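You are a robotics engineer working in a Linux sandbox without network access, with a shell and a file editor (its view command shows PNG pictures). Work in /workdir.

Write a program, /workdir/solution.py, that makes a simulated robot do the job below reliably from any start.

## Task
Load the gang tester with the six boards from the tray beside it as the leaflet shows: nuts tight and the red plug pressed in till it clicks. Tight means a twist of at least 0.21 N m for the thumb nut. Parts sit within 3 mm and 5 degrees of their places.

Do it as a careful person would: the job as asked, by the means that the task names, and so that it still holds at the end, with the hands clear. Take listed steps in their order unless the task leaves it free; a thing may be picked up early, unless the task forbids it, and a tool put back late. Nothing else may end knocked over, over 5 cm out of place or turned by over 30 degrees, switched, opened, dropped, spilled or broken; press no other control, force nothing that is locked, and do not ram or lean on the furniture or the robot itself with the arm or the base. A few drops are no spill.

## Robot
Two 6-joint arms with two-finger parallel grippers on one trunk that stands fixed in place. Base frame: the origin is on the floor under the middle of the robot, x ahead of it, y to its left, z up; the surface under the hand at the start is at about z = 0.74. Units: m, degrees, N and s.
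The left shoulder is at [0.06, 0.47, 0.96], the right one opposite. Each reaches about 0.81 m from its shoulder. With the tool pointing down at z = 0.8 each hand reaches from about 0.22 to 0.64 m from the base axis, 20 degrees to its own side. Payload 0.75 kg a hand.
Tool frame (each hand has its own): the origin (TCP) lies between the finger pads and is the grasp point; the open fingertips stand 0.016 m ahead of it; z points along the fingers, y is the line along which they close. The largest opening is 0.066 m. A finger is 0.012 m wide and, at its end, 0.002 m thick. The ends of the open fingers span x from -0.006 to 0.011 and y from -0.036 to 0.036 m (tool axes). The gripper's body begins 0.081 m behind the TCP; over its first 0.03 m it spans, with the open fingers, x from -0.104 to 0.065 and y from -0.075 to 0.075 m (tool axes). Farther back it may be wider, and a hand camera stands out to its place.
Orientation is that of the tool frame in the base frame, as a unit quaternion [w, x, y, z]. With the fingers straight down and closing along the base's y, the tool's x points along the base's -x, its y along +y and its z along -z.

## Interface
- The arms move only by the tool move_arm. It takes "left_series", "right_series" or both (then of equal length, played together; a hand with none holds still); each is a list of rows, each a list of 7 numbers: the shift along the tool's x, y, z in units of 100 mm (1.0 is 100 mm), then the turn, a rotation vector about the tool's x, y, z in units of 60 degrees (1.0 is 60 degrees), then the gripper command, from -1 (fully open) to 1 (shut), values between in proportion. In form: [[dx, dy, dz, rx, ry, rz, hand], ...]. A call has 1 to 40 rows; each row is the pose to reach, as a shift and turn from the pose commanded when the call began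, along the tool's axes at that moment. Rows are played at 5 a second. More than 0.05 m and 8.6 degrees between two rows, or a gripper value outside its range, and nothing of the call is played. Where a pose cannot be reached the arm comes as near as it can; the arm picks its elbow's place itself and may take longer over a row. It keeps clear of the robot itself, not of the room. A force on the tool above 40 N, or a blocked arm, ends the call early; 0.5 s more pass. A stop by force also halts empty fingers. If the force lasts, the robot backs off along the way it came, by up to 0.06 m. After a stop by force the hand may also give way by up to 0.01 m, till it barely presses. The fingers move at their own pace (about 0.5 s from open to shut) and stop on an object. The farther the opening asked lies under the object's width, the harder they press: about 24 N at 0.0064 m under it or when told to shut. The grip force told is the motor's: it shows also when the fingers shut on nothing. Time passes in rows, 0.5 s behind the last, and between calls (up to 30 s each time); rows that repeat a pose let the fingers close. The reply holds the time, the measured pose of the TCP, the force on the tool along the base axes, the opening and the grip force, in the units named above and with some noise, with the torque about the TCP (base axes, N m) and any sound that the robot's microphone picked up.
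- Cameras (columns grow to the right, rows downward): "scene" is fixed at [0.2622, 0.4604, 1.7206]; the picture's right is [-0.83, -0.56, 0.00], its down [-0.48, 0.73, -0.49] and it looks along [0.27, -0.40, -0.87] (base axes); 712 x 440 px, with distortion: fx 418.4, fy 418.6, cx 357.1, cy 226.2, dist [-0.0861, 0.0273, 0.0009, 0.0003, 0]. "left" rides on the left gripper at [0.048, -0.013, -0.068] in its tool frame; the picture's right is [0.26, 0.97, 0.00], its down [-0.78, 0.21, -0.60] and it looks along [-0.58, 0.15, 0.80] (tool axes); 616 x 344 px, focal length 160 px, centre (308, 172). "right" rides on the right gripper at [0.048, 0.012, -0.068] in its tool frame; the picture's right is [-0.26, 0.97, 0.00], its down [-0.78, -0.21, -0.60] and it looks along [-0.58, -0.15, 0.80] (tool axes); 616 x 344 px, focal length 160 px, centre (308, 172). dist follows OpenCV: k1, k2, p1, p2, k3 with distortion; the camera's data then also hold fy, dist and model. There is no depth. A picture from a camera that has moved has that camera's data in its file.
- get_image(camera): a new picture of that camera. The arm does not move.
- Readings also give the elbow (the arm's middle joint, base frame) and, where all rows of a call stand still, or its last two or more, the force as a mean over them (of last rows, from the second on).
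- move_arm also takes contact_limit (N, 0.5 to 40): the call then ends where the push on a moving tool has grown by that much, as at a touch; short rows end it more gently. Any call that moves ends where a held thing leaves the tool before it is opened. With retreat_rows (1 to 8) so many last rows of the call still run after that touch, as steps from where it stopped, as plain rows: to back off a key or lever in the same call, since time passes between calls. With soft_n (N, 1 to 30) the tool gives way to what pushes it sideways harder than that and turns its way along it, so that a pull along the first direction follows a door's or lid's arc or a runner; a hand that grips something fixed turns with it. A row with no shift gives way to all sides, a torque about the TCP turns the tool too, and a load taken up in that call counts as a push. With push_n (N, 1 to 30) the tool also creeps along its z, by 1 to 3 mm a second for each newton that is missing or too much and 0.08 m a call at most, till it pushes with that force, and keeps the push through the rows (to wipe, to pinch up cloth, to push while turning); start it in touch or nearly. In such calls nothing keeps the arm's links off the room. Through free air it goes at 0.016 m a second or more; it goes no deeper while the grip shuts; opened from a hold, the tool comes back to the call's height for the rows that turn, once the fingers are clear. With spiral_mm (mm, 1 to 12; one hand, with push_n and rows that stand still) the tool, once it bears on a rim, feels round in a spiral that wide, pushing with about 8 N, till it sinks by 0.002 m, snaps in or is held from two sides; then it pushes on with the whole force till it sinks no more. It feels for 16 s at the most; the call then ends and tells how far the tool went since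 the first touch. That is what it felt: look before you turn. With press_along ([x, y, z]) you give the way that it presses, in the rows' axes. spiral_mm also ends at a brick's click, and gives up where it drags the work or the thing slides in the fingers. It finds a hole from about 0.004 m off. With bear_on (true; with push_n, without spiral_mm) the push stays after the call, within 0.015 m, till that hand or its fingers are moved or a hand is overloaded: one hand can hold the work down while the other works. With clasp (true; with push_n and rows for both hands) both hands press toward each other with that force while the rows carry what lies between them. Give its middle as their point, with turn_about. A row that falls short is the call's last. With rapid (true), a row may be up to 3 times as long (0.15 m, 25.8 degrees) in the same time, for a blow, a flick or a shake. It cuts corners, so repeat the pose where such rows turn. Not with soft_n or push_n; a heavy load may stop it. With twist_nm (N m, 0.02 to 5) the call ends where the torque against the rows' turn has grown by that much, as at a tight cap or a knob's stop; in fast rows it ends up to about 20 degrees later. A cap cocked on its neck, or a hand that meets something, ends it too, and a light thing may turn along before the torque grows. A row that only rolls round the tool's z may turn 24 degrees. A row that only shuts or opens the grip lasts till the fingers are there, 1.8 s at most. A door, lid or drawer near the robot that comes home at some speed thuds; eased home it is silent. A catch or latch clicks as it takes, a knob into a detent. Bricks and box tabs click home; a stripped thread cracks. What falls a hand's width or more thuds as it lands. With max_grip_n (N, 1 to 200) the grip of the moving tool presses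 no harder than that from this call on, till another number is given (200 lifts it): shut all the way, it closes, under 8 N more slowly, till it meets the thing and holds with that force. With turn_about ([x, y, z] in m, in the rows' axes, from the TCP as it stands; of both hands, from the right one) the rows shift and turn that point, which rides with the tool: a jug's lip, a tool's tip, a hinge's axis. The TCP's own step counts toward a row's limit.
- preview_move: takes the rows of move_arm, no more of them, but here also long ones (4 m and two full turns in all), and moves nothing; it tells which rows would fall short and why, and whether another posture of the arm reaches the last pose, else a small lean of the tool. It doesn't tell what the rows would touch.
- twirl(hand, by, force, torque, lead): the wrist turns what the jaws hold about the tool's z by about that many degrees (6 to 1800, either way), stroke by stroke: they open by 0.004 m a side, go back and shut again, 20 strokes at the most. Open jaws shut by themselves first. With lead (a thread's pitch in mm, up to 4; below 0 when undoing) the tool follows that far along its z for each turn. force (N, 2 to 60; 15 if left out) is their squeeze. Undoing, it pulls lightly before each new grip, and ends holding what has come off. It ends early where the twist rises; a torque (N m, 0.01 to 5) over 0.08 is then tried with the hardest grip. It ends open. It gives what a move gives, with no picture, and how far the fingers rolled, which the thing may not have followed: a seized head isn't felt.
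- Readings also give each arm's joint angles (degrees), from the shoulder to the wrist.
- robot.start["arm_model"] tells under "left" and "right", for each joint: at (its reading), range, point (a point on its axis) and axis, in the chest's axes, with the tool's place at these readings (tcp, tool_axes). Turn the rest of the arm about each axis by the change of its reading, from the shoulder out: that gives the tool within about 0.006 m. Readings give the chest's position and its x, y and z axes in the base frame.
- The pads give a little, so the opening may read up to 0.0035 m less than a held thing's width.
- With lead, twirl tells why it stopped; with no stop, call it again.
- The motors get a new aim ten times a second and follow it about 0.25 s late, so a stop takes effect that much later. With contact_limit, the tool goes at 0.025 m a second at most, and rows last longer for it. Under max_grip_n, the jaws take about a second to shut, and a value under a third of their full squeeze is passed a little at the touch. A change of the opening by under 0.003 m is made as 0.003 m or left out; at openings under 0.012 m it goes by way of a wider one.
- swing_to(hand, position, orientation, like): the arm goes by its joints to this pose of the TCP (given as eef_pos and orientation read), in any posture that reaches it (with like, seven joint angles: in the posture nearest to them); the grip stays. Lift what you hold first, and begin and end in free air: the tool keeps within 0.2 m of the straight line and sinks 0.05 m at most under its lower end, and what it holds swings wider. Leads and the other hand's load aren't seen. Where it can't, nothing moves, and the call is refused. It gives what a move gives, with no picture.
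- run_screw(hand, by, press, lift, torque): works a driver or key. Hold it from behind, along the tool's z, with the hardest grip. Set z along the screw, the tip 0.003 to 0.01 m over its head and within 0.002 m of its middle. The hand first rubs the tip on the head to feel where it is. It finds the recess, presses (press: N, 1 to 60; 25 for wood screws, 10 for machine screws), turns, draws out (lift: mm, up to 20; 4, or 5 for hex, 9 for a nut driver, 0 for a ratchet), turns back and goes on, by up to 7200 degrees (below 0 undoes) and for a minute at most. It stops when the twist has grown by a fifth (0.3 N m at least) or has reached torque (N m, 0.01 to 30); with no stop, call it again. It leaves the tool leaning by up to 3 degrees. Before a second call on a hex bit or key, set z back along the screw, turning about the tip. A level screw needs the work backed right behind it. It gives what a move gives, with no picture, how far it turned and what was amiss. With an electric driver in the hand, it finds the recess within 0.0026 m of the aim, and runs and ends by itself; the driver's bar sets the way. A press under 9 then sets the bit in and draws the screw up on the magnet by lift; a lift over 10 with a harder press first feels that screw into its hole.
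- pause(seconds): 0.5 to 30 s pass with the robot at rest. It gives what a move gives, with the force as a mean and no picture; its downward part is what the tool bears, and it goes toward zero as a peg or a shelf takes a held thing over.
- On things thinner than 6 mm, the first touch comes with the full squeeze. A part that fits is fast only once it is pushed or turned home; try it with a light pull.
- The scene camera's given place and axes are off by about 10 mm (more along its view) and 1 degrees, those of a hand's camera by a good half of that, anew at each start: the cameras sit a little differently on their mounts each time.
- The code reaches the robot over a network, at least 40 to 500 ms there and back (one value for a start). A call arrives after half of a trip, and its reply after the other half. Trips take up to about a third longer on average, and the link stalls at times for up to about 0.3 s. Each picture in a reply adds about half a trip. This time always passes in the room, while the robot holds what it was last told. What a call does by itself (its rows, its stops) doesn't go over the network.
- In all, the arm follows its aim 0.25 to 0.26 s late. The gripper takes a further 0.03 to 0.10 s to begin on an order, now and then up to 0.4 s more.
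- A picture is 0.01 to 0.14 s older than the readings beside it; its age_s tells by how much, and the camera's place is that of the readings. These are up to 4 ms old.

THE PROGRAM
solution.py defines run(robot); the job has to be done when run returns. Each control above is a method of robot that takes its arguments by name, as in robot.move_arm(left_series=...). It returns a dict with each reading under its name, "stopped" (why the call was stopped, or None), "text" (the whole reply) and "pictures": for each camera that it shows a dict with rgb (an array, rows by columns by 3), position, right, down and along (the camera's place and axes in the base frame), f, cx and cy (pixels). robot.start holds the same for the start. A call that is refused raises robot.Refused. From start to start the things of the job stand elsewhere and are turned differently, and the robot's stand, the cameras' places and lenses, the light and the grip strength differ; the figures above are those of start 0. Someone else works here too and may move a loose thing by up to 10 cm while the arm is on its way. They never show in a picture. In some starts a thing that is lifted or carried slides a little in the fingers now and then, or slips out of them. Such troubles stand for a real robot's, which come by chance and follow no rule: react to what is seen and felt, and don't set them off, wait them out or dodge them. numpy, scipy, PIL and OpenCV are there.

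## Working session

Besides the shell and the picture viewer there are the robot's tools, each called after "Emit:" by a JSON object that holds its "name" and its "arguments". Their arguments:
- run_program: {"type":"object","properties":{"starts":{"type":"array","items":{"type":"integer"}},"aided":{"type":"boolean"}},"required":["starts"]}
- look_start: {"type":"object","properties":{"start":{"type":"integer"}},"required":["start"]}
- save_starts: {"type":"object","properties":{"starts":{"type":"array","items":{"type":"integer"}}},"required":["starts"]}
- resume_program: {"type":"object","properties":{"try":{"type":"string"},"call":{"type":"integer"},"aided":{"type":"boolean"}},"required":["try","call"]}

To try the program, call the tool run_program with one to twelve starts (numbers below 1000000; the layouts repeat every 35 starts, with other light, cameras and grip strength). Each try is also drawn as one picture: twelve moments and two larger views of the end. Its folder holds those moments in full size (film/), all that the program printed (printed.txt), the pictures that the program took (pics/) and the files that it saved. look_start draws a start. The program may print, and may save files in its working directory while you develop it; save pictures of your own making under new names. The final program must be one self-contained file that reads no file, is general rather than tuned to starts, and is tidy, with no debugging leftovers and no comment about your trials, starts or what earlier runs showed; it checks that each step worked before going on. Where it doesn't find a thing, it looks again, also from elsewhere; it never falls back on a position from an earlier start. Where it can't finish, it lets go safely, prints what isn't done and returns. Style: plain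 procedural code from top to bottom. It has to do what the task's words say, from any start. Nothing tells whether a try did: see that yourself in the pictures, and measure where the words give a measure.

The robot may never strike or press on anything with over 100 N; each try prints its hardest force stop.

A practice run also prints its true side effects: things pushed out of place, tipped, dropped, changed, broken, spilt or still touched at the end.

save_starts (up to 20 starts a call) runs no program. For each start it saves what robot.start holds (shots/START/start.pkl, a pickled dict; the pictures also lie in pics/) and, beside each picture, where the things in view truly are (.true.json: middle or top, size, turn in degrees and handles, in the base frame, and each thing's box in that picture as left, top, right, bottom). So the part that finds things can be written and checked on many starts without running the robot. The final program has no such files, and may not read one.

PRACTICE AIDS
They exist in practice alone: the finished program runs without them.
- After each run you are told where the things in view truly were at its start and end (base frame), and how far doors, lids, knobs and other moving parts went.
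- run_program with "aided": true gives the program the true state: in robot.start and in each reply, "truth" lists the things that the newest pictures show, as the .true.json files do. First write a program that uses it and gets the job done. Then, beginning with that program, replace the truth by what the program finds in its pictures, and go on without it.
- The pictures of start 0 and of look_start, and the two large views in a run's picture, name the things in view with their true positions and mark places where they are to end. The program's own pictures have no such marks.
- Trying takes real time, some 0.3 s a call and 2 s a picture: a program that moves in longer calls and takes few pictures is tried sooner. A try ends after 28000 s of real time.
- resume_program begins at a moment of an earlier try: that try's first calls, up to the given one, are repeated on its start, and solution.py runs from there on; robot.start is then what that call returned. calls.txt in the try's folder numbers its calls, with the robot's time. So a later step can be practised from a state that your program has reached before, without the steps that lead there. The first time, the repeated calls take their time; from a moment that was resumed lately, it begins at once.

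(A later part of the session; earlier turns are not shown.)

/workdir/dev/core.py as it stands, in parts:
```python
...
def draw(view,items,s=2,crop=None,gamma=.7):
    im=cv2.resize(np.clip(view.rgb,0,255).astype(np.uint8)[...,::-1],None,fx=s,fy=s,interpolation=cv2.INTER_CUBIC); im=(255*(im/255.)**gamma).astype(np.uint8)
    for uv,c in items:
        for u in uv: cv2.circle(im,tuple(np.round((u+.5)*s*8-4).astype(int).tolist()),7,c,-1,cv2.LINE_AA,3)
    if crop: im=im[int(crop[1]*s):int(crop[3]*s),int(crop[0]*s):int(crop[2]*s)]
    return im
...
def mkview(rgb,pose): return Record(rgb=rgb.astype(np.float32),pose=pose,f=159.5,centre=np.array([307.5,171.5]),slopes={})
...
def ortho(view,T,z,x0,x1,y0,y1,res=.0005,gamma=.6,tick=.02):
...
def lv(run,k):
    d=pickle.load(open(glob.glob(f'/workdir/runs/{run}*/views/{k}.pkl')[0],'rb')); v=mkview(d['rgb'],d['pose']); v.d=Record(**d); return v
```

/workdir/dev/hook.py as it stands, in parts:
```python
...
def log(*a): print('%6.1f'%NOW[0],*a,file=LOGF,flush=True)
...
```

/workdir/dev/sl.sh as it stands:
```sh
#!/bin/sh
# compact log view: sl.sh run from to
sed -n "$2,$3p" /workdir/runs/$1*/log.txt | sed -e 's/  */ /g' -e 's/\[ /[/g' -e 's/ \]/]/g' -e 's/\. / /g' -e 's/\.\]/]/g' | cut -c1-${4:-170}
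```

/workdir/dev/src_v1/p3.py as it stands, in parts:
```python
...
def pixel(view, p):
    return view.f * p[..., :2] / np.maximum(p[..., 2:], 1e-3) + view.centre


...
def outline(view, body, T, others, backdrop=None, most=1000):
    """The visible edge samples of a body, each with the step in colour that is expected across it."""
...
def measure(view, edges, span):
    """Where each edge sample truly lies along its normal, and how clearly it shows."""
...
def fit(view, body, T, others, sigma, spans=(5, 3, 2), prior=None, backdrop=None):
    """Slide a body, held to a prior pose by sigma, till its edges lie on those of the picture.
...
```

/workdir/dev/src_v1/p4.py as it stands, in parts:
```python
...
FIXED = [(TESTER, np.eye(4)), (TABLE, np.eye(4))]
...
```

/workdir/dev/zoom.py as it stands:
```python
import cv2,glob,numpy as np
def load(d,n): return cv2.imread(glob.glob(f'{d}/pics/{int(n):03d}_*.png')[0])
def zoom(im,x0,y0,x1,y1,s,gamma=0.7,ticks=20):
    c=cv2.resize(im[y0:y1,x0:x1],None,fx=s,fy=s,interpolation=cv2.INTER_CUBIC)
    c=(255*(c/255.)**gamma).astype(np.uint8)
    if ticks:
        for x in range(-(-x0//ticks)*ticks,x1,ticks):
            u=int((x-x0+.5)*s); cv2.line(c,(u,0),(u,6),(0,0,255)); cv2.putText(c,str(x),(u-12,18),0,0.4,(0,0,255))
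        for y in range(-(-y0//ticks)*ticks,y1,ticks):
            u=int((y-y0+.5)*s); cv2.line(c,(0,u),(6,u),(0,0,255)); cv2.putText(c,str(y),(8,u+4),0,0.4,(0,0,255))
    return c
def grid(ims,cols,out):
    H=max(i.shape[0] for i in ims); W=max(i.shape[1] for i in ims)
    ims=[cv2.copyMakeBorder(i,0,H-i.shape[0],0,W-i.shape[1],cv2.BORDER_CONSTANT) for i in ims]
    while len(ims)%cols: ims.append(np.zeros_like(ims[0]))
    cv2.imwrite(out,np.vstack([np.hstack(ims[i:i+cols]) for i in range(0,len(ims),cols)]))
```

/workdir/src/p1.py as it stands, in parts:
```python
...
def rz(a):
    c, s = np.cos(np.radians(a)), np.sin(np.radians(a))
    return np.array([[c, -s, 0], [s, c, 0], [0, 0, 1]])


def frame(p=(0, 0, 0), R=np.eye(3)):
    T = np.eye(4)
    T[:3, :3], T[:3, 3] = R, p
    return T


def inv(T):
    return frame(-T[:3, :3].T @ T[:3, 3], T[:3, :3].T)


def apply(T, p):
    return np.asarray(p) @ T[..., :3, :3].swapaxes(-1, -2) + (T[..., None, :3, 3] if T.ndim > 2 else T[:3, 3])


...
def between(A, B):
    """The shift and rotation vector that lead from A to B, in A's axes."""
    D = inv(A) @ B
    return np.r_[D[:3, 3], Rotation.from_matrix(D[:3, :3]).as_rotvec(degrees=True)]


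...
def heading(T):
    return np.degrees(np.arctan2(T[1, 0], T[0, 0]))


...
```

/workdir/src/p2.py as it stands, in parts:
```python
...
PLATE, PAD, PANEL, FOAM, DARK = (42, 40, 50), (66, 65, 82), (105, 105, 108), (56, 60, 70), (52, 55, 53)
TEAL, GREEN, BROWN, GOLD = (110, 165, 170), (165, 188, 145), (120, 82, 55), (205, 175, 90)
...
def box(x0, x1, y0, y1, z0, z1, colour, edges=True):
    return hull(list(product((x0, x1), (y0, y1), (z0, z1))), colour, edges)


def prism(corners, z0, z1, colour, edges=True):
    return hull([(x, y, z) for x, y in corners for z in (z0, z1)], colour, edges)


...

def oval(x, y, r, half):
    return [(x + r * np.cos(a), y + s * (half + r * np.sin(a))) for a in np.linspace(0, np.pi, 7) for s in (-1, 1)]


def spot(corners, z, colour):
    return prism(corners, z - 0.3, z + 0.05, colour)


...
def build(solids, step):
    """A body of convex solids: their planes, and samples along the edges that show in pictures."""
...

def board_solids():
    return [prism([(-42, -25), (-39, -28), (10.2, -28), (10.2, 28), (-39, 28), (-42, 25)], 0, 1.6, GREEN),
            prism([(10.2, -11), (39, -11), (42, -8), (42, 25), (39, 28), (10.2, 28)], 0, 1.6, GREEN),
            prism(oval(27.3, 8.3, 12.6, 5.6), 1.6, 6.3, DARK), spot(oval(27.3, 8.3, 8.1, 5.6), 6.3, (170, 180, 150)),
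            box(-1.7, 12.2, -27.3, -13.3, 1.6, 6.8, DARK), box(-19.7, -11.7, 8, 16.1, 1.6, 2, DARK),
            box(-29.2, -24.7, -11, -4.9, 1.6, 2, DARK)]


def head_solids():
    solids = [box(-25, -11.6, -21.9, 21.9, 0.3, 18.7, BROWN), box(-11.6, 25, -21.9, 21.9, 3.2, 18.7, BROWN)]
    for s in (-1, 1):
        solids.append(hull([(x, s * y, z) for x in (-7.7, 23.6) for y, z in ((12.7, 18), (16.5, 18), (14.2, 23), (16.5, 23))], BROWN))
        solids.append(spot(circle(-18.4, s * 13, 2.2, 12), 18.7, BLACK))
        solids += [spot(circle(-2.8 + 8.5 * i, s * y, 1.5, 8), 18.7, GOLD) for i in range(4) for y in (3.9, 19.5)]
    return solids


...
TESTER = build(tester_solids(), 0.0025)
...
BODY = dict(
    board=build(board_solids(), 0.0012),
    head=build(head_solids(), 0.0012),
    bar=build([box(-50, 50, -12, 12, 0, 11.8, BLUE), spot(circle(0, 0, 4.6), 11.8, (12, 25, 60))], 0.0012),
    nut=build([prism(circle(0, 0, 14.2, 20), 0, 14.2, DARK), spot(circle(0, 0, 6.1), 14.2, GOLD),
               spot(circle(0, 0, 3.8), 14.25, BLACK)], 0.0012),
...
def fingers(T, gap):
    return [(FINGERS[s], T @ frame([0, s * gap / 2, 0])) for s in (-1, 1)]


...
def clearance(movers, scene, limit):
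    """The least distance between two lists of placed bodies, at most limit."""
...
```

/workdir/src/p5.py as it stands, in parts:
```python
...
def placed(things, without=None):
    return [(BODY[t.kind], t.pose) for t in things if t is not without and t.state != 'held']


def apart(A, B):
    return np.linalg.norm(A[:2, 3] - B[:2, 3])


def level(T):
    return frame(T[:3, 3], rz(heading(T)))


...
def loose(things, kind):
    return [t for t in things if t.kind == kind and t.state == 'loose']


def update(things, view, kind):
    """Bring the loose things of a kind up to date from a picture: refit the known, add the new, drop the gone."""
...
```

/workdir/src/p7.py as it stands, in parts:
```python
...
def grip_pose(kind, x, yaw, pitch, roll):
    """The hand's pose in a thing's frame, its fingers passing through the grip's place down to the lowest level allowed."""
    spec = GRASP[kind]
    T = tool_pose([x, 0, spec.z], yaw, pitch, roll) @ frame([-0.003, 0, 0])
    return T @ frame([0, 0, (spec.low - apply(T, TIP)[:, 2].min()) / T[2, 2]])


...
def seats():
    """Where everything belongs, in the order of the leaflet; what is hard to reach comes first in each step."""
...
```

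```bash
cd /workdir && dev/sl.sh 015_start9 12 30 170; echo; dev/sl.sh 015_start13 12 26 170; grep -n -A9 "PLAN" runs/015_start9/log.txt | tail -22 | sed -e 's/  */ /g' | cut -c1-170
```

```text
 81.3 STATE 0 call 25 cpu 57 real 156
 81.3 PLAN board l c2.5 p0 from [-129 361 36 -24] to [-210 30 4 -90] call 25 cpu 1.4
 114.0 travel l [-124 359 89] err [-1 -0.4 0.3 -0.1 0 0.1] q [20 20 110 3 48 -4] cpu 0.1
 114.0 look 1 call 28 False [0 0 0]
 114.0 update board7 head6 bar3 nut3 plug1 new [] gone [] cpu 1.7
 117.9 slide l by [-0.7 0.2 -25.5] err [-0.2 0.1 -0.7 0 0 0.2] F [1.6 0.1 2.1]
 117.9 look 2 call 30 False [0 0 0]
 121.5 slide l by [0 -0.1 -17] err [-0.7 -0.7 -0.4 -0.2 0.2 0.2] F [1.1 -0.5 3]
 124.1 fingers 0 ->54.9 moved [-0.8 0.2 0.1] F [-1.8 1 -0.3]
 125.8 load v3 - 0.95/431 slip [-0.6 0.5 0] off [78.7 329.9 61 0.2 0.3 65.6] up 61.4 Fz -5 TRUE [-131 359 67] y-115 t0
 131.1 TEXT move_arm | left joints allow a turn about the tool's z of: [140.0, -200.0] stopped in row 11 (left hand): the held thing left the tool; the commanded pose is 
 132.0 TROUBLE <run_path>.Trouble: stopped in row 11 (left hand): the held thing left the tool; the commanded pose is now the measured one
 134.0 fingers 12 ->12.0 moved [0.6 0.1 -0.3] F [2.9 -4.8 -1]
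 135.7 look 4 call 42 True [0.2 -0.7 -0.3]
 135.7 RELEASED board 0.09/308 [3.8 7.9 83.5 0.4 -0 1.3] up 83.8 TRUE far
 135.7 PLAN board l c2.6 p42 flip from [-206 38 88 -89] to [66 82 56 0] call 42 cpu 0.1
 143.7 travel l [-206 50 139] err [-0.3 -0.2 0.8 -0.1 -0.1 -0.3] q [48 25 102 59 30 96] cpu 0.2
 143.7 look 5 call 45 True [-1.2 -1.2 0.3]
 143.7 update board7 head6 bar3 nut3 plug1 new [('board', [-178.0, 79.0, 2.0, -89.0])] gone ['board'] cpu 1.9

 79.3 STATE 0 call 25 cpu 65 real 168
 79.3 PLAN board l c4.3 p39 flip from [-104 348 36 -0] to [66 82 56 0] call 25 cpu 0.3
 112.3 travel l [-119 348 88] err [-0.3 0.8 0.2 0.2 0 0.1] q [30 14 132 -96 19 -57] cpu 0.1
 112.3 look 1 call 28 True [-1.1 -1.5 -1.4]
 112.3 update board8 head6 bar3 nut3 plug1 new [] gone [] cpu 2.1
 117.5 slide l by [1.4 -0.1 -25.3] err [-0.6 -0.8 -0.4 0.1 0.1 -0.3] F [1.5 -0.8 3]
 117.5 look 2 call 30 False [0 0 0]
 121.5 slide l by [0.8 0.4 -17.4] err [0 0.1 1.8 0.1 -0.3 -0.1] F [-7.3 3.4 8.6]
 124.0 fingers 0 ->54.8 moved [0.5 -0.2 0.3] F [0.5 -0.8 -1]
 126.6 TEXT move_arm | left joints allow a turn about the tool's z of: [130.0, -220.0] stopped in row 4 (left hand): the held thing left the tool; the commanded pose is n
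 127.4 TROUBLE <run_path>.Trouble: stopped in row 4 (left hand): the held thing left the tool; the commanded pose is now the measured one
 129.2 fingers 12 ->11.8 moved [0.1 -0.2 0.1] F [0 -0.1 0.3]
 130.8 look 3 call 39 True [-0.2 0 0.2]
 130.8 RELEASED board 0.32/258 [-169.8 263 8.4 -0.2 -0.3 -0.9] up 8.6 TRUE [-104 347 37] y-94 t0
 130.8 PLAN board l c2.7 p42 flip from [-104 345 64 -1] to [66 82 56 0] call 39 cpu 0.2
170- 439.1 TROUBLE <run_path>.Trouble: no room to take a board
171- 443.1 fingers 66 ->65.9 moved [ 0.3 -0.2 0.3] F [ 2. -1. -1.5]
172: 444.8 PLAN board l c3.8 p0 from [-100. 426. 34. -25.] to [-66. 82. 56. 180.] call 213 cpu 0.7
173- 448.8 travel l [-100. 426. 87.] err [-1.6 -0.4 -0.9 -0.3 0. -0.3] q [ 9. 21. 109. 3. 47. -15.] cpu 0.1
174- 448.8 look 55 call 216 False [0. 0. 0.]
175- 448.8 update board5 head6 bar3 nut3 plug1 new [] gone [] cpu 0.7
176- 448.8 TROUBLE <run_path>.Trouble: no room to take a board
177- 452.2 fingers 66 ->65.9 moved [-0.3 0.1 -0.2] F [ 2.5 -0.9 0.2]
178: 453.9 PLAN board l c2.8 p-6 from [-66. 249. 34. -24.] to [-66. 82. 56. 180.] call 219 cpu 0.7
179- 457.9 travel l [-65. 248. 87.] err [-3.8 2.3 -3. 0.2 0.8 0.2] q [29. 40. 75. 3. 69. 6.] cpu 0.1
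180- 457.9 look 56 call 222 False [0. 0. 0.]
181- 457.9 update board5 head6 bar3 nut3 plug1 new [] gone [] cpu 2.3
182- 457.9 TROUBLE <run_path>.Trouble: no room to take a board
183- 463.5 fingers 66 ->65.9 moved [ 0.7 -0.4 -0. ] F [ 4.7 -3.1 -0.7]
184: 465.2 PLAN board l c2.8 p-6 from [ -6. 383. 34. -24.] to [-66. 82. 56. 180.] call 225 cpu 0.6
185- 468.6 travel l [ -4. 382. 87.] err [ 0.5 1.7 0.4 0. -0.2 0. ] q [ 13. 41. 72. 1. 70. -10.] cpu 0.0
186- 468.6 look 57 call 228 False [0. 0. 0.]
187- 468.6 update board5 head6 bar3 nut3 plug1 new [] gone [] cpu 0.5
188- 468.6 TROUBLE <run_path>.Trouble: no room to take a board
189- 471.6 fingers 66 ->65.9 moved [ 0.1 -0.1 -0.2] F [1. 0.4 0.2]
190- 473.2 FAILED 2
191- 473.2 STATE 15 call 231 cpu 137 real 518
```

```bash
cd /workdir && cat > dev/t29.py <<'E'
from core import *
np.set_printoptions(precision=1)
for run,k in(('015_start9',56),('015_start9',57),('015_start13',1)):
    v=lv(run,k); print(run,k,[(a,(c[:3,3]*1e3).round().tolist(),round(heading(c))) for a,b,c in v.d.things if a in('board','tray') and b!='set'])
v=lv('015_start9',57); th=[Record(kind=a,state=b,pose=c,merit=1,view=None) for a,b,c in v.d.things]; v.hand=fingers(v.d.T,v.d.gap)
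update(th,v,'board'); print([(t.kind,(t.pose[:3,3]*1e3).round().tolist(),round(heading(t.pose))) for t in th if t.kind in('board','tray') and t.state!='set'])
t=min(loose(th,'board'),key=lambda t:apart(t.pose,v.d.T)); T=level(t.pose)@grip_pose('board',.002,0,-6,0)
for o in th:
    if o is not t and o.kind in('board','tray'): print(o.kind,clearance(fingers(T,.066),placed([o]),.008)*1e3,end='; ')
ims=[]
for run,s in(('015_start13',254.4),('015_start2',414.4),('015_start2',141.7)):
    L=open(glob.glob(f'/workdir/runs/{run}/log.txt')[0]).read().split('\n'); i=[n for n,l in enumerate(L) if 'RELEASED' in l and float(l.split()[0])==s][0]; k=int(L[i-1].split()[2]); print(run,k)
    v=lv(run,k); th=[Record(kind=a,state=b,pose=c) for a,b,c in v.d.things]; t=min([t for t in th if t.kind=='board'],key=lambda t:apart(t.pose,v.d.T))
    S=min([S for kk,S in seats()[:6]],key=lambda S:apart(S,t.pose)); sc=FIXED+fingers(v.d.T,v.d.gap)+placed(th,t)
    f=fit(v,BODY['board'],t.pose,sc,[.01]*3+[5]*3); e=outline(v,BODY['board'],S,sc); c=e.uv.mean(0).astype(int)
    ims.append(draw(v,[(e.uv,(0,0,255))],4,(c[0]-65,max(0,c[1]-75),c[0]+65,c[1]+75)))
grid(ims,3,'/workdir/v/a.png')
E
cd dev && python t29.py
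```

```text
015_start9 56 [('board', [-6.0, 383.0, 34.0], -24), ('board', [-100.0, 426.0, 34.0], -24), ('board', [-66.0, 249.0, 34.0], -24), ('board', [-98.0, 468.0, 11.0], -24), ('board', [-179.0, 78.0, 0.0], -89), ('tray', [-83.0, 337.0, 0.0], -24)]
015_start9 57 [('board', [-6.0, 383.0, 34.0], -24), ('board', [-100.0, 426.0, 34.0], -24), ('board', [-66.0, 249.0, 34.0], -24), ('board', [-98.0, 468.0, 11.0], -24), ('board', [-179.0, 78.0, 0.0], -89), ('tray', [-83.0, 338.0, 0.0], -24)]
015_start13 1 [('board', [0.0, 347.0, 36.0], 0), ('board', [-104.0, 348.0, 36.0], 0), ('board', [1.0, 420.0, 36.0], -1), ('board', [-103.0, 421.0, 37.0], -1), ('board', [-104.0, 274.0, 36.0], 0), ('board', [-0.0, 273.0, 36.0], 0), ('board', [8.0, 464.0, 11.0], -1), ('board', [-103.0, 468.0, 9.0], -1), ('tray', [-52.0, 348.0, 0.0], 0)]
[('board', [-5.0, 383.0, 33.0], -24), ('board', [-100.0, 426.0, 34.0], -24), ('board', [-66.0, 249.0, 34.0], -25), ('board', [-98.0, 468.0, 11.0], -24), ('board', [-179.0, 78.0, 0.0], -89), ('tray', [-82.0, 337.0, 0.0], -24)]
board 8.0; board 8.0; board 8.0; board 8.0; board 8.0; board 8.0; tray -0.20674713299193537; 015_start13 25
015_start2 63
015_start2 7
```

View /workdir/v/a.png

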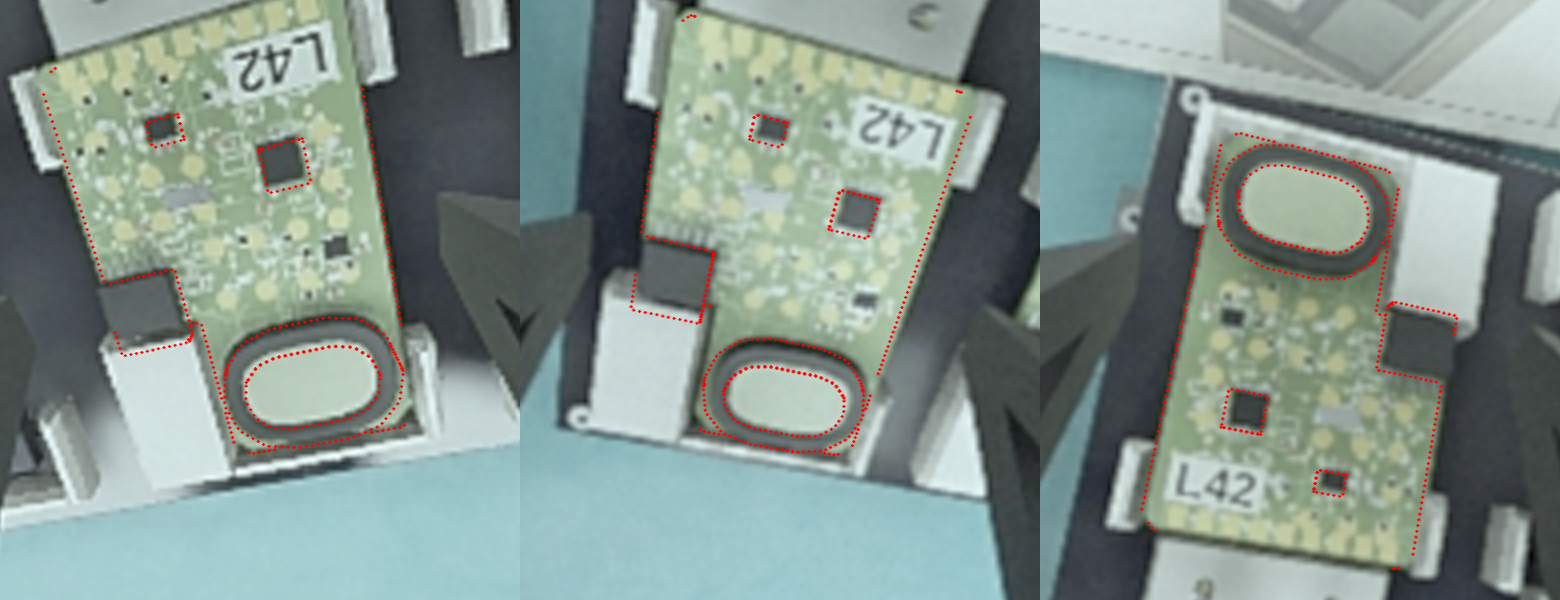

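```bash
cd /workdir && cat dev/par2.py | cut -c1-220; cat > dev/t30.py <<'E'
from core import *
ims=[]
for run,k in(('015_start13',25),('015_start2',7),('015_start9',20)):
    v=lv(run,k); th=[Record(kind=a,state=b,pose=c) for a,b,c in v.d.things]; ts=[t for t in th if t.kind=='board']; P=v.d.T@v.d.held if v.d.load else min(ts,key=lambda t:apart(t.pose,v.d.T)).pose
    f=fit(v,BODY['board'],P,FIXED+fingers(v.d.T,v.d.gap),[.01]*3+[5]*3)
    ims.append(ortho(v,f.pose,.0016,-.046,.046,-.033,.033,res=.00015,tick=.01,gamma=1))
grid(ims,3,'/workdir/v/a.png')
E
cd dev; python t30.py
```

```text
exec(open('/workdir/dev/par.py').read())
BROWN,GOLD,BLUE,RED,PCB,FOAM,HOLE=(128,72,45),(205,165,70),(45,100,185),(205,55,50),(165,180,120),(45,44,56),(25,15,10)
P=dict(P=86,zp=48,zs=42,zpad=54,zr=58,zg=59,zc=56.5,a0=6.2,a1=24.2,ry=25,px0=28,px1=110,py=22.9,g0=24.3,g1=42.1,gi=29.5,go=35.5,ch=2,co=.5,e0=113.5,e1=119.4,s0=94.4,k0=80.6,ky=-12,
  dx=15.5,dy=14.5,dz=67,dr=2,sr=4.2,sr0=3.4,sm=85,sz=106,X=129.6,Y0=131.7,Y1=-133,Y2=-134.6,Y3=-177.7,zpan=47.6,sx=-62.8,sy=-156.2,sa=17.9,sb=12.6,sh=58.2,sw=2.5,
  h0=-25,h1=-11,h2=25,hw=22,hv=21,hb=4,htb=3,ht=20,hr=23,r0=-8,r1=24,ri=13,ro=16,hx=-18,hy=14.5,hh=2.5,bl=50,bw=12,bh=12,br=4.7,nr=14.6,nh=15,ni=4,no=6.5,
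  pa=17,pb=12,pz=35,pm=13,pc=15,pd=10,pe=1.5,L=42,W=28,nx=12,ny=-9,bt=1.6,cc=3,ox=28,oy=9.5,oa=11.5,ob=16,oz=6,ow=3.5,cx0=2,cx1=12,cy0=-27,cy1=-13,cz=10)
def stadium(x,y,z,a,b,n=7):
    t=np.linspace(0,np.pi,n); return [(x+a*np.cos(u),y+s*(b-a+a*np.sin(u)),z) for u in t for s in(-1,1)]
def make(p,key):
    g=type('P',(),p)
    if key=='tester':
        def wall(x0,x1,y0,y1,c):
            c=[g.ch if k else g.co for k in c]
            return hull([(x,y,z) for x in(x0,x1) for y in(y0,y1) for z in(g.zp,g.zc)]+[(x,y,g.zg) for x in(x0+c[0],x1-c[1]) for y in(y0+c[2],y1-c[3])],WHITE)
        nest=[box(g.a0,g.a1,-g.ry,g.ry,g.zp,g.zr,GREY),box(g.px0,g.px1,-g.py,g.py,g.zp,g.zpad,PAD),
          wall(g.g0,g.g1,g.gi,g.go,(0,0,1,0)),wall(g.g0,g.g1,-g.go,-g.gi,(0,0,0,1)),wall(g.e0,g.e1,-g.go,g.go,(1,0,0,0)),
          wall(g.s0,g.e1,g.gi,g.go,(0,0,1,0)),wall(g.k0,g.e1,-g.go,g.ky,(1,0,0,1))]
        nest+=[hull(ring(g.dx,y,g.zr,g.dr,8)+ring(g.dx,y,g.dz,g.dr,8),(150,150,150),False) for y in(-g.dy,g.dy)]
        S=[]
        for y in(g.P,0,-g.P):
            for a in(0,180): S+=moved(nest,frame([0,y/1e3,0],rz(a)))
            S+=[hull(ring(0,y,g.zp,g.sr0,12)+ring(0,y,g.sm,g.sr0,12),(120,120,120),False),hull(ring(0,y,g.sm,g.sr)+ring(0,y,g.sz,g.sr),STEEL)]
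        S+=[box(-g.X,g.X,g.Y1,g.Y0,g.zs,g.zp,PLATE),box(-g.X,g.X,g.Y3,g.Y2,g.zs,g.zpan,PANEL),box(-g.X,g.X,g.Y3,g.Y0,0,g.zs,CASE)]
        S+=[box(g.sx-g.sa,g.sx+g.sa,g.sy+a,g.sy+a+g.sw,g.zpan,g.sh,BLACK) for a in(-g.sb,g.sb-g.sw)]
        S+=[box(g.sx+a,g.sx+a+g.sw,g.sy-g.sb,g.sy+g.sb,g.zpan,g.sh,BLACK) for a in(-g.sa,g.sa-g.sw)]
        return S
    def disc(x,y,z,r,c,n=12): return hull(ring(x,y,z-.3,r,n)+ring(x,y,z+.05,r,n),c)
    if key=='head':
        S=[box(g.h0,g.h1,-g.hw,g.hw,g.htb,g.ht,BROWN),box(g.h1,g.h2,-g.hv,g.hv,g.hb,g.ht,BROWN),box(g.r0,g.r1,g.ri,g.ro,g.ht,g.hr,BROWN),box(g.r0,g.r1,-g.ro,-g.ri,g.ht,g.hr,BROWN)]+[disc(g.hx,s*g.hy,g.ht,g.hh,HOLE) for s
        if 'd0' in p: S+=[disc(g.d0+g.d1*i,g.d2*j,g.ht,g.d3,GOLD,8) for i in range(4) for j in(-2.5,-.5,.5,2.5)]
        S[2:4]=[hull([(x,s*y,z) for x in(g.r0,g.r1) for y,z in((g.ri,g.ht),(g.ro,g.ht),(g.ri+1.5,g.hr),(g.ro,g.hr))],BROWN) for s in(-1,1)]
        return S
    if key=='bar': return [box(-g.bl,g.bl,-g.bw,g.bw,0,g.bh,BLUE),disc(0,0,g.bh,g.br,(12,25,60),16)]
    if key=='nut': return [hull(ring(0,0,0,g.nr,20)+ring(0,0,g.nh,g.nr,20),(42,42,42)),disc(0,0,g.nh,g.no,GOLD,16),disc(0,0,g.nh+.05,g.ni,HOLE,16)]
    if key=='plug': return [hull([(x*(g.pa-e),y*(g.pb-e),z) for x in(-1,1) for y in(-1,1) for z,e in((g.pm,0),(g.pz-g.pe,0),(g.pz,g.pe))],RED),box(-g.pc,g.pc,-g.pd,g.pd,0,g.pm,RED)]
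    if key=='board':
        def slab(pts): return hull([(x,y,z) for x,y in pts for z in(0,g.bt)],PCB)
        c=g.cc
        return [slab([(-g.L,-g.W+c),(-g.L+c,-g.W),(g.nx,-g.W),(g.nx,g.W),(-g.L+c,g.W),(-g.L,g.W-c)]),slab([(g.nx,g.ny),(g.L-c,g.ny),(g.L,g.ny+c),(g.L,g.W-c),(g.L-c,g.W),(g.nx,g.W)]),
           hull(stadium(g.ox,g.oy,g.bt,g.oa,g.ob)+stadium(g.ox,g.oy,g.oz,g.oa,g.ob),(45,45,45)),hull(stadium(g.ox,g.oy,g.oz-.3,g.oa-g.ow,g.ob-g.ow)+stadium(g.ox,g.oy,g.oz+.05,g.oa-g.ow,g.ob-g.ow),(170,180,150)),
           box(g.cx0,g.cx1,g.cy0,g.cy1,g.bt,g.cz,(45,45,45))]+([box(g.u0,g.u1,g.u2,g.u3,g.bt,g.uz,(45,45,45)),box(g.v0,g.v1,g.v2,g.v3,g.bt,g.uz,(45,45,45))] if 'u0' in p else [])
    if key=='tray':
        def wall(a,b,c,d): return hull([(x,y,g.tz) for x in(a,b) for y in(c,d)]+[(np.clip(x,-g.tx+g.td,g.tx-g.td) if abs(x)==g.tx else x,np.clip(y,-g.ty+g.td,g.ty-g.td) if abs(y)==g.ty else y,0) for x in(a,b) for y in(c,
        return [wall(-g.tx,g.tx,g.ty-g.tw,g.ty),wall(-g.tx,g.tx,-g.ty,-g.ty+g.tw),wall(g.tx-g.tw,g.tx,-g.ty,g.ty),wall(-g.tx,-g.tx+g.tw,-g.ty,g.ty),box(-g.tx+g.tw,g.tx-g.tw,-g.ty+g.tw,g.ty-g.tw,0,31,FOAM,False)]
```

View /workdir/v/a.png

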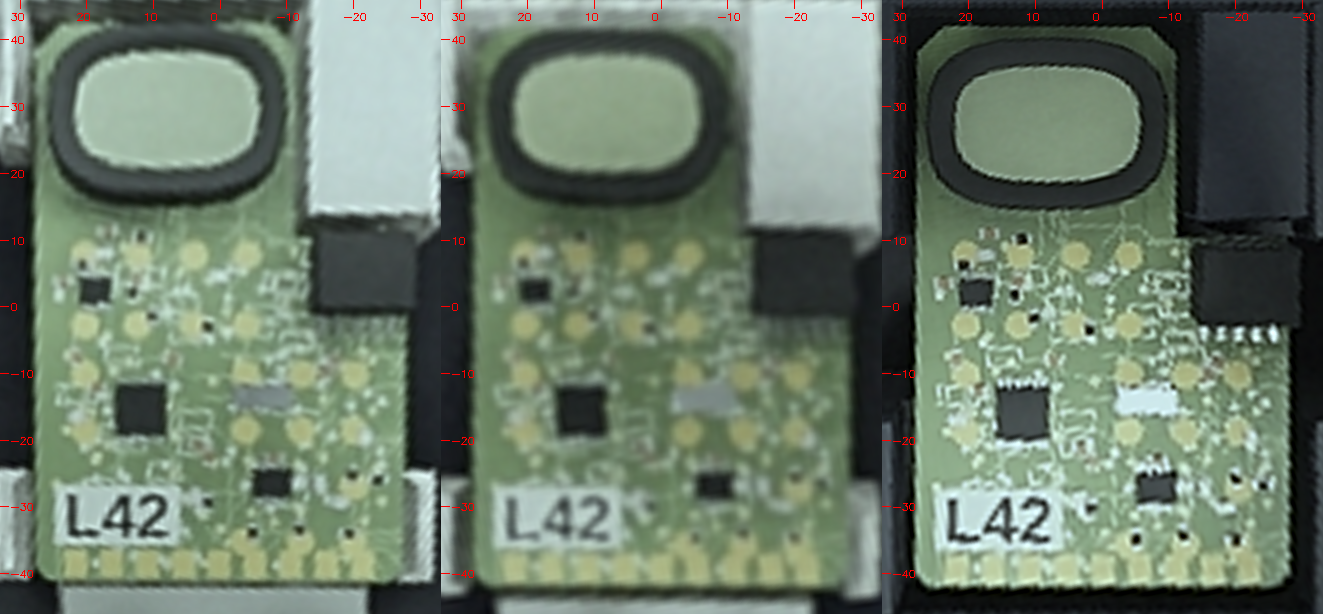

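```bash
cd /workdir && cat > dev/refine.py <<'E'
from core import *
from scipy.spatial import cKDTree
import sys
O=np.array([.559,-.03,.74])
def instances(kind,runs,zs,far=.17,every=1):
    out=[]; SE=[S for k,S in seats() if k==kind]
    for f in [f for r in runs for f in sorted(glob.glob(f'/workdir/runs/{r}/views/*.pkl'))][::every]:
        d=Record(**pickle.load(open(f,'rb'))); v=mkview(d.rgb,d.pose); v.rgb=d.rgb; th=[Record(kind=a,state=b,pose=c) for a,b,c in d.things if c is not None]
        hand=fingers(d.T,d.gap)+([(BODY[d.load],d.T@d.held)] if d.load else [])
        for t in th:
            if t.kind!=kind or np.linalg.norm(t.pose[:3,3]-d.pose[:3,3])>far: continue
            tr=[x for x in d.truth or [] if kind in x['name'] and np.linalg.norm((np.array(x['centre'])-O-t.pose[:3,3])[:2])<.008]
            if not tr or tr[0]['tilt']>0 or round(tr[0]['centre'][2],3) not in zs: continue
            S=min(SE,key=lambda S:apart(S,t.pose)); sit=apart(S,t.pose)<.01
            P=level(t.pose)
            if sit: P=S if kind in('board','head') else frame(S[:3,3],P[:3,:3])
            out.append(Record(v=v,P=P,P0=P,sit=sit,sc=FIXED+hand+placed(th,t),f=f))
    return out
def fl(v): return Record(**{**vars(v),'rgb':v.rgb.astype(np.float32)})
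def evaluate(body,I,kind):
    E=[]
    for i in I:
        if i.sit:
            f=fit(fl(i.v),body,i.P0,i.sc,[.01]*3+[5]*3)
            if f.count>250*(kind in('board','head')): c=body.corners*[1,1,0]; E.append(np.r_[between(i.P0,f.pose)*[1e3,1e3,1e3,1,1,1],1e3*(apply(f.pose,c)-apply(i.P0,c))[:,2].max(),f.share,f.count])
    E=np.array(E); print(len(E),'mean',E.mean(0),'\n   std',E.std(0),'up pct',np.percentile(E[:,6],[1,10,50,90,99])); return E
def refine(make,P,I,fixed=(),rounds=4,sig=1.5):
    keys=[k for k in P if k not in fixed]; P0=dict(P)
    for it in range(rounds):
        body=build(make(P),.0012); D=[]
        for k in keys:
            b=build(make({**P,k:P[k]+.02}),.0012); tree=cKDTree(np.c_[b.point,b.solid,b.n1*1e-3+b.n2*1e-3]); dist,j=tree.query(np.c_[body.point,body.solid,body.n1*1e-3+body.n2*1e-3])
            D.append((b.point[j]-body.point)/.02)
        D=np.array(D); D-=(D*body.tangent).sum(2,keepdims=True)*body.tangent; D[np.linalg.norm(D,axis=2)>.004]=0; tree=cKDTree(body.point)
        A=np.eye(len(keys))/sig**2; g=np.array([P[k]-P0[k] for k in keys])/sig**2; tot=[]
        for i in I:
            v=fl(i.v); sigma=np.array([.002,.002,.00005,.03,.03,2] if i.sit else [.01,.01,.0005,.08,.08,10])
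            f=fit(v,body,i.P,i.sc,sigma,(3,2),i.P0); i.P=f.pose
            if f.count<150 or f.share<.6: continue
            e=outline(v,body,i.P,i.sc); target,clear=measure(v,e,2); C=inv(v.pose)@i.P; p=apply(C,e.point); miss=((pixel(v,p)-target)*e.normal).sum(1)
            pull=np.c_[e.normal,-(e.normal*p[:,:2]).sum(1)/p[:,2]]*v.f/p[:,2:]@C[:3,:3]; J=np.c_[pull,np.radians(np.cross(e.point,pull))]
            K=np.einsum('knc,nc->nk',D[:,tree.query(e.point)[1]],pull); w=clear/(1+(miss/1.2)**2)**2
            JJ=np.linalg.inv(J.T@(J*w[:,None])+np.diag(1/sigma**2)); JK=J.T@(K*w[:,None]); gj=J.T@(w*miss)+between(i.P0,i.P)/sigma**2
            A+=(K.T@(K*w[:,None])-JK.T@JJ@JK)*.05; g+=(K.T@(w*miss)-JK.T@JJ@gj)*.05; tot.append((np.sqrt((w*miss**2).sum()/w.sum()),f.share))
        st=-np.linalg.solve(A,g)*1.2; P={**P,**{k:P[k]+s for k,s in zip(keys,st)}}; print(it,len(tot),np.mean(tot,0),np.abs(st).max())
    print({k:round(float(x),1) for k,x in P.items()}); return P
def rounded(x,y,a,b,r):
    return [(x+s*(a-r+r*np.cos(u)),y+t*(b-r+r*np.sin(u))) for u in np.linspace(0,np.pi/2,5) for s in(-1,1) for t in(-1,1)]
E
cat > dev/rb.py <<'E'
from refine import *
I=instances('board',['015*'],(.797,.777,.745),every=2); print(len(I),sum(i.sit for i in I))
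evaluate(BODY['board'],I,'board')
P=dict(L0=42,L1=42,W=28,nx=10.2,ny=-11,bt=1.6,ox=27.3,oy=8.3,oa=12.6,ob=18.2,orr=11,oz=6.3,bev=1,ia=8.4,ib=13.8,ir=7,c0=-1.7,c1=10.5,c2=-27.3,c3=-13.3,cz=6.8,u0=-19.7,u1=-11.7,u2=8,u3=16.1,v0=-29.2,v1=-24.7,v2=-11,v3=-4.9,w0=0.3,w1=4.2,w2=16.5,w3=21.3,uz=2.2)
def make(p):
    g=Record(**p)
    return [prism([(-g.L0,-g.W+3),(-g.L0+3,-g.W),(g.nx,-g.W),(g.nx,g.W),(-g.L0+3,g.W),(-g.L0,g.W-3)],0,g.bt,GREEN),
      prism([(g.nx,g.ny),(g.L1-3,g.ny),(g.L1,g.ny+3),(g.L1,g.W-3),(g.L1-3,g.W),(g.nx,g.W)],0,g.bt,GREEN),
      prism(rounded(g.ox,g.oy,g.oa,g.ob,g.orr),g.bt,g.oz,DARK),spot(rounded(g.ox,g.oy,g.ia,g.ib,g.ir),g.oz,(170,190,160)),
      box(g.c0,g.c1,g.c2,g.c3,g.bt,g.cz,DARK),box(g.u0,g.u1,g.u2,g.u3,g.bt,g.uz,DARK),box(g.v0,g.v1,g.v2,g.v3,g.bt,g.uz,DARK),box(g.w0,g.w1,g.w2,g.w3,g.bt,g.uz,DARK)]
P=refine(make,P,I,fixed=('bt','bev','L0'),rounds=5); E=evaluate(build(make(P),.0012),I,'board')
E
cd dev; time python rb.py
```

```text
215 127
59 mean [ -0.38   0.07   0.32   0.38   0.51   0.12   1.28   0.87 369.27] 
   std [ 1.11  0.55  0.85  1.02  0.85  0.21  1.47  0.06 76.47] up pct [-0.61 -0.31  0.6   3.18  3.84]
0 138 [0.38 0.87] 0.5645277447223677
1 143 [0.3  0.89] 0.2573946960245151
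2 143 [0.3  0.89] 0.07409511288194676
3 143 [0.3  0.89] 0.06583628806369367
4 143 [0.3  0.89] 0.08229655140611923
{'L0': 42.0, 'L1': 42.0, 'W': 28.1, 'nx': 10.3, 'ny': -11.1, 'bt': 1.6, 'ox': 27.1, 'oy': 8.5, 'oa': 12.2, 'ob': 17.5, 'orr': 10.6, 'oz': 6.4, 'bev': 1.0, 'ia': 8.1, 'ib': 13.4, 'ir': 7.6, 'c0': -1.6, 'c1': 10.8, 'c2': -27.2, 'c3': -13.3, 'cz': 6.9, 'u0': -19.7, 'u1': -11.8, 'u2': 8.0, 'u3': 16.1, 'v0': -29.1, 'v1': -24.7, 'v2': -11.0, 'v3': -5.0, 'w0': 0.3, 'w1': 4.0, 'w2': 16.6, 'w3': 21.5, 'uz': 2.0}
63 mean [ -0.28   0.04   0.51  -0.16   0.8   -0.03   1.46   0.88 380.86] 
   std [ 1.1   0.58  1.12  0.7   1.23  0.16  1.94  0.07 81.89] up pct [-0.58 -0.37  0.23  3.99  5.21]
real	0m59.924s
user	0m59.012s
sys	0m1.036s
```

```bash
cd /workdir && python - <<'E'
p='src/p2.py'; s=open(p).read()
a=s.index('def board_solids'); b=s.index('def head_solids')
s=s[:a]+'''def board_solids():
    return [prism([(-42, -25), (-39, -28), (10.3, -28), (10.3, 28), (-39, 28), (-42, 25)], 0, 1.6, GREEN),
            prism([(10.3, -11), (39, -11), (42, -8), (42, 25), (39, 28), (10.3, 28)], 0, 1.6, GREEN),
            prism(rounded(27.1, 8.5, 12.2, 17.5, 10.6), 1.6, 6.4, DARK), spot(rounded(27.1, 8.5, 8.1, 13.4, 7.6), 6.4, (170, 190, 160)),
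            box(-1.6, 10.8, -27.2, -13.3, 1.6, 6.9, DARK), box(-19.7, -11.8, 8, 16.1, 1.6, 2, DARK),
            box(-29.1, -24.7, -11, -5, 1.6, 2, DARK), box(0.3, 4, 16.6, 21.5, 1.6, 2, DARK)]


'''+s[b:]
a=s.index('def oval'); b=s.index('def spot')
s=s[:a]+'''def rounded(x, y, a, b, r):
    return [(x + s * (a - r + r * np.cos(u)), y + t * (b - r + r * np.sin(u)))
            for u in np.linspace(0, np.pi / 2, 5) for s, t in product((-1, 1), (-1, 1))]


'''+s[b:]
open(p,'w').write(s)
E
cat > dev/t31.py <<'E'
from refine import *
np.set_printoptions(precision=1)
I=[i for i in instances('board',['015_start2'],(.797,),every=3) if i.sit]
for i in I:
    v=fl(i.v); f=fit(v,BODY['board'],i.P0,i.sc,[.01]*3+[5]*3)
    if f.count<250: continue
    t=fit(v,TESTER,np.eye(4),i.sc[1:]+[(BODY['board'],i.P0)],[.02]*3+[4]*3,(3,2,2))
    print(os.path.basename(i.f),(i.P0[:2,3]*1e3).round(),'cam',(v.pose[:3,3]*1e3).round(),'%.2f/%d'%(f.share,f.count),between(np.eye(4),f.pose@inv(i.P0))[3:],(f.pose-i.P0)[:3,3]*1e3,'T %.2f/%d'%(t.share,t.count),between(np.eye(4),t.pose)*[1e3,1e3,1e3,1,1,1])
E
cd dev; python t31.py | sed -e 's/  */ /g' | head -40
```

```text
126.pkl [-66. 0.] cam [-19. -95. 163.] 0.92/284 [0.4 0.3 0. ] [-0.7 -0.4 -0.7] T 0.81/697 [-0.1 0. -0.1 -0.1 0.1 0. ]
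126.pkl [-66. -82.] cam [-19. -95. 163.] 0.80/489 [-0.3 -1.8 0. ] [1.9 0.7 1.7] T 0.79/718 [-0.1 0. -0.1 -0. 0.1 0. ]
129.pkl [-66. 0.] cam [-20. -96. 159.] 0.91/302 [ 0.1 0.5 -0. ] [-0.7 -0.5 -0.4] T 0.79/636 [-0.1 0. -0. 0. 0.1 0. ]
131.pkl [-66. 0.] cam [-18. -96. 176.] 0.92/309 [0.4 0.3 0. ] [-0.6 -0.6 -0.5] T 0.84/759 [ 0. 0. -0.1 -0. -0. -0. ]
131.pkl [-66. -82.] cam [-18. -96. 176.] 0.81/503 [-0.7 -2. -0.2] [1.8 0.1 1.9] T 0.81/802 [ 0. 0. -0.2 -0. 0. 0. ]
134.pkl [-66. 0.] cam [-20. -98. 175.] 0.90/321 [ 0.3 0.6 -0.1] [-0.7 -0.4 -0.3] T 0.85/662 [-0.1 0. 0.1 0.1 0.1 0.1]
137.pkl [-66. 0.] cam [-17. -96. 145.] 0.92/260 [-0.2 0.1 0. ] [-0.7 -0.3 -0.8] T 0.73/602 [ 0.1 -0.2 -0.3 -0.2 -0. -0.1]
142.pkl [-66. 0.] cam [-19. -97. 178.] 0.89/319 [ 0.4 0.5 -0.2] [-0.6 -0.3 -0.5] T 0.83/673 [-0. -0. -0. 0. 0. -0.]
145.pkl [-66. 0.] cam [-17. -96. 174.] 0.92/308 [0.1 0.5 0.1] [-0.6 -0.9 0. ] T 0.84/728 [-0. 0. -0. 0. 0. 0.]
145.pkl [-66. -82.] cam [-17. -96. 174.] 0.81/484 [-0.2 -1.9 0. ] [2. 0.7 1.9] T 0.81/755 [-0. 0. -0. 0. 0. 0.]
148.pkl [-66. 0.] cam [-18. -95. 174.] 0.90/304 [ 0.3 0.5 -0.1] [-0.7 -0.4 -0.4] T 0.84/636 [ 0. -0. 0.2 0. -0.1 -0. ]
150.pkl [-66. 0.] cam [-18. -96. 158.] 0.90/297 [ 0.1 0.4 -0. ] [-0.7 -0.5 -0.5] T 0.79/632 [ 0. 0. -0. -0. 0. -0.]
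153.pkl [-66. 0.] cam [-20. -97. 178.] 0.89/329 [ 0.4 0. -0.1] [-0.6 -0.5 -0.7] T 0.84/773 [-0.1 0. -0.1 0. 0.1 0. ]
153.pkl [-66. -82.] cam [-20. -97. 178.] 0.79/417 [-0.4 -0.7 -0.1] [0.3 0.3 0. ] T 0.83/808 [-0.1 0.1 -0.1 0. 0.1 0.1]
24.pkl [-66. 0.] cam [-28. -14. 169.] 0.84/443 [ 0. -2. 0.1] [1.7 0.6 1.5] T 0.79/882 [-0. 0. 0. 0. 0. 0.]
38.pkl [-66. 0.] cam [-29. -16. 164.] 0.80/460 [-0.6 -1.3 -0.5] [1.2 0.2 0.7] T 0.78/857 [ 0. -0. 0. 0. -0. 0.]
54.pkl [-66. 0.] cam [-20. 94. 165.] 0.97/322 [-0.3 0.2 -0.1] [-0.6 -0.4 -0.2] T 0.78/721 [ 0. -0. 0. -0.1 -0.1 -0. ]
57.pkl [-66. 82.] cam [-21. 94. 196.] 0.87/489 [ 2.4 -1.8 -0.2] [ 2. -0.5 2.6] T 0.77/949 [ 0. 0.1 0. -0. -0. 0. ]
62.pkl [-66. 0.] cam [-20. 94. 154.] 0.97/268 [-0.5 0.2 -0. ] [-0.6 -0.9 -0.8] T 0.74/751 [-0.1 -0. -0.1 0. 0.1 0. ]
65.pkl [-66. 0.] cam [-21. 95. 172.] 0.92/278 [-0.7 -0.1 -0. ] [-0.6 -0.7 -0.7] T 0.81/821 [-0. 0.1 0.1 0.1 0. -0. ]
65.pkl [-66. 82.] cam [-21. 95. 172.] 0.84/498 [ 2. -0.6 -0.4] [ 1.8 -0.6 1.9] T 0.79/842 [-0. 0.1 0.1 0.1 0. -0. ]
68.pkl [-66. 0.] cam [-22. 93. 165.] 0.99/297 [-0.4 -0.1 0. ] [-0.7 -0.3 -0.2] T 0.77/740 [ 0.1 0. 0.1 -0.1 -0.1 -0. ]
70.pkl [-66. 0.] cam [-22. 96. 153.] 0.95/269 [-0.5 -0.3 0.1] [-0.6 -0.6 -0.7] T 0.74/712 [ 0. 0.1 0.1 0. -0.1 0. ]
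73.pkl [-66. 0.] cam [-22. 96. 172.] 0.91/256 [-0.4 -0.6 0.3] [-0.4 -0.3 -0.2] T 0.81/833 [-0. 0. 0. 0. -0. 0.]
73.pkl [-66. 82.] cam [-22. 96. 172.] 0.84/486 [ 1.7 -0.4 -0.3] [ 1.7 -0.1 1.7] T 0.80/853 [-0. 0. 0. 0. -0. 0.]
76.pkl [-66. 0.] cam [-21. 95. 168.] 0.96/301 [-0.5 -0.1 0. ] [-0.6 -0.4 -0.3] T 0.77/755 [ 0.1 -0. -0. -0.1 -0.1 -0. ]
79.pkl [-66. 0.] cam [-23. 97. 156.] 0.98/278 [-0.4 -0.2 0.1] [-0.6 -0.5 -0.4] T 0.71/733 [-0. -0. -0.1 0. 0. -0. ]
81.pkl [-66. 0.] cam [-29. 99. 158.] 0.96/251 [-0.6 -0.2 0. ] [-0.7 -0.9 -0.9] T 0.75/766 [ 0. 0.1 0.1 0.1 -0.1 0. ]
95.pkl [66. 82.] cam [ 40. -18. 186.] 0.96/296 [0.3 0. 0.1] [ 0.6 -0.8 0. ] T 0.85/513 [ 0. -0. 0.1 0. 0. 0. ]
95.pkl [-66. 0.] cam [ 40. -18. 186.] 0.90/252 [0.2 0.1 0.1] [-0.5 -0.6 0.1] T 0.85/509 [ 0. -0. 0.1 0. 0. 0. ]
98.pkl [66. 0.] cam [ 38. -13. 196.] 0.91/481 [0.8 0.4 0.2] [ 0.4 0.8 -0. ] T 0.82/675 [-0. 0. -0. -0. -0.1 -0. ]
```

```bash
cd /workdir && cat > dev/t32.py <<'E'
from core import *
ims=[]
for k,xy in((145,(-.066,-.082)),(57,(-.066,.082))):
    v=lv('015_start2',k); th=[Record(kind=a,state=b,pose=c) for a,b,c in v.d.things]; S=frame([*xy,.0555],rz(180)); t=min([t for t in th if t.kind=='board'],key=lambda t:apart(t.pose,S)); sc=FIXED+fingers(v.d.T,v.d.gap)+placed(th,t)
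    f=fit(v,BODY['board'],S,sc,[.01,.01,.00001,.01,.01,5]); print(f.share,f.count,(f.pose-S)[:3,3]*1e3)
    e=outline(v,BODY['board'],f.pose,sc); tg,cl=measure(v,e,3); c=e.uv.mean(0).astype(int)
    ims.append(draw(v,[(e.uv,(0,0,255)),(tg[cl>.3],(255,0,0))],6,(c[0]-60,max(0,c[1]-70),c[0]+60,c[1]+60)))
grid(ims,3,'/workdir/v/a.png')
E
cd dev; python t32.py
```

```text
0.7665289256198347 484 [1.25 0.7  0.  ]
0.7861271676300579 519 [ 1.23 -0.81  0.  ]
```

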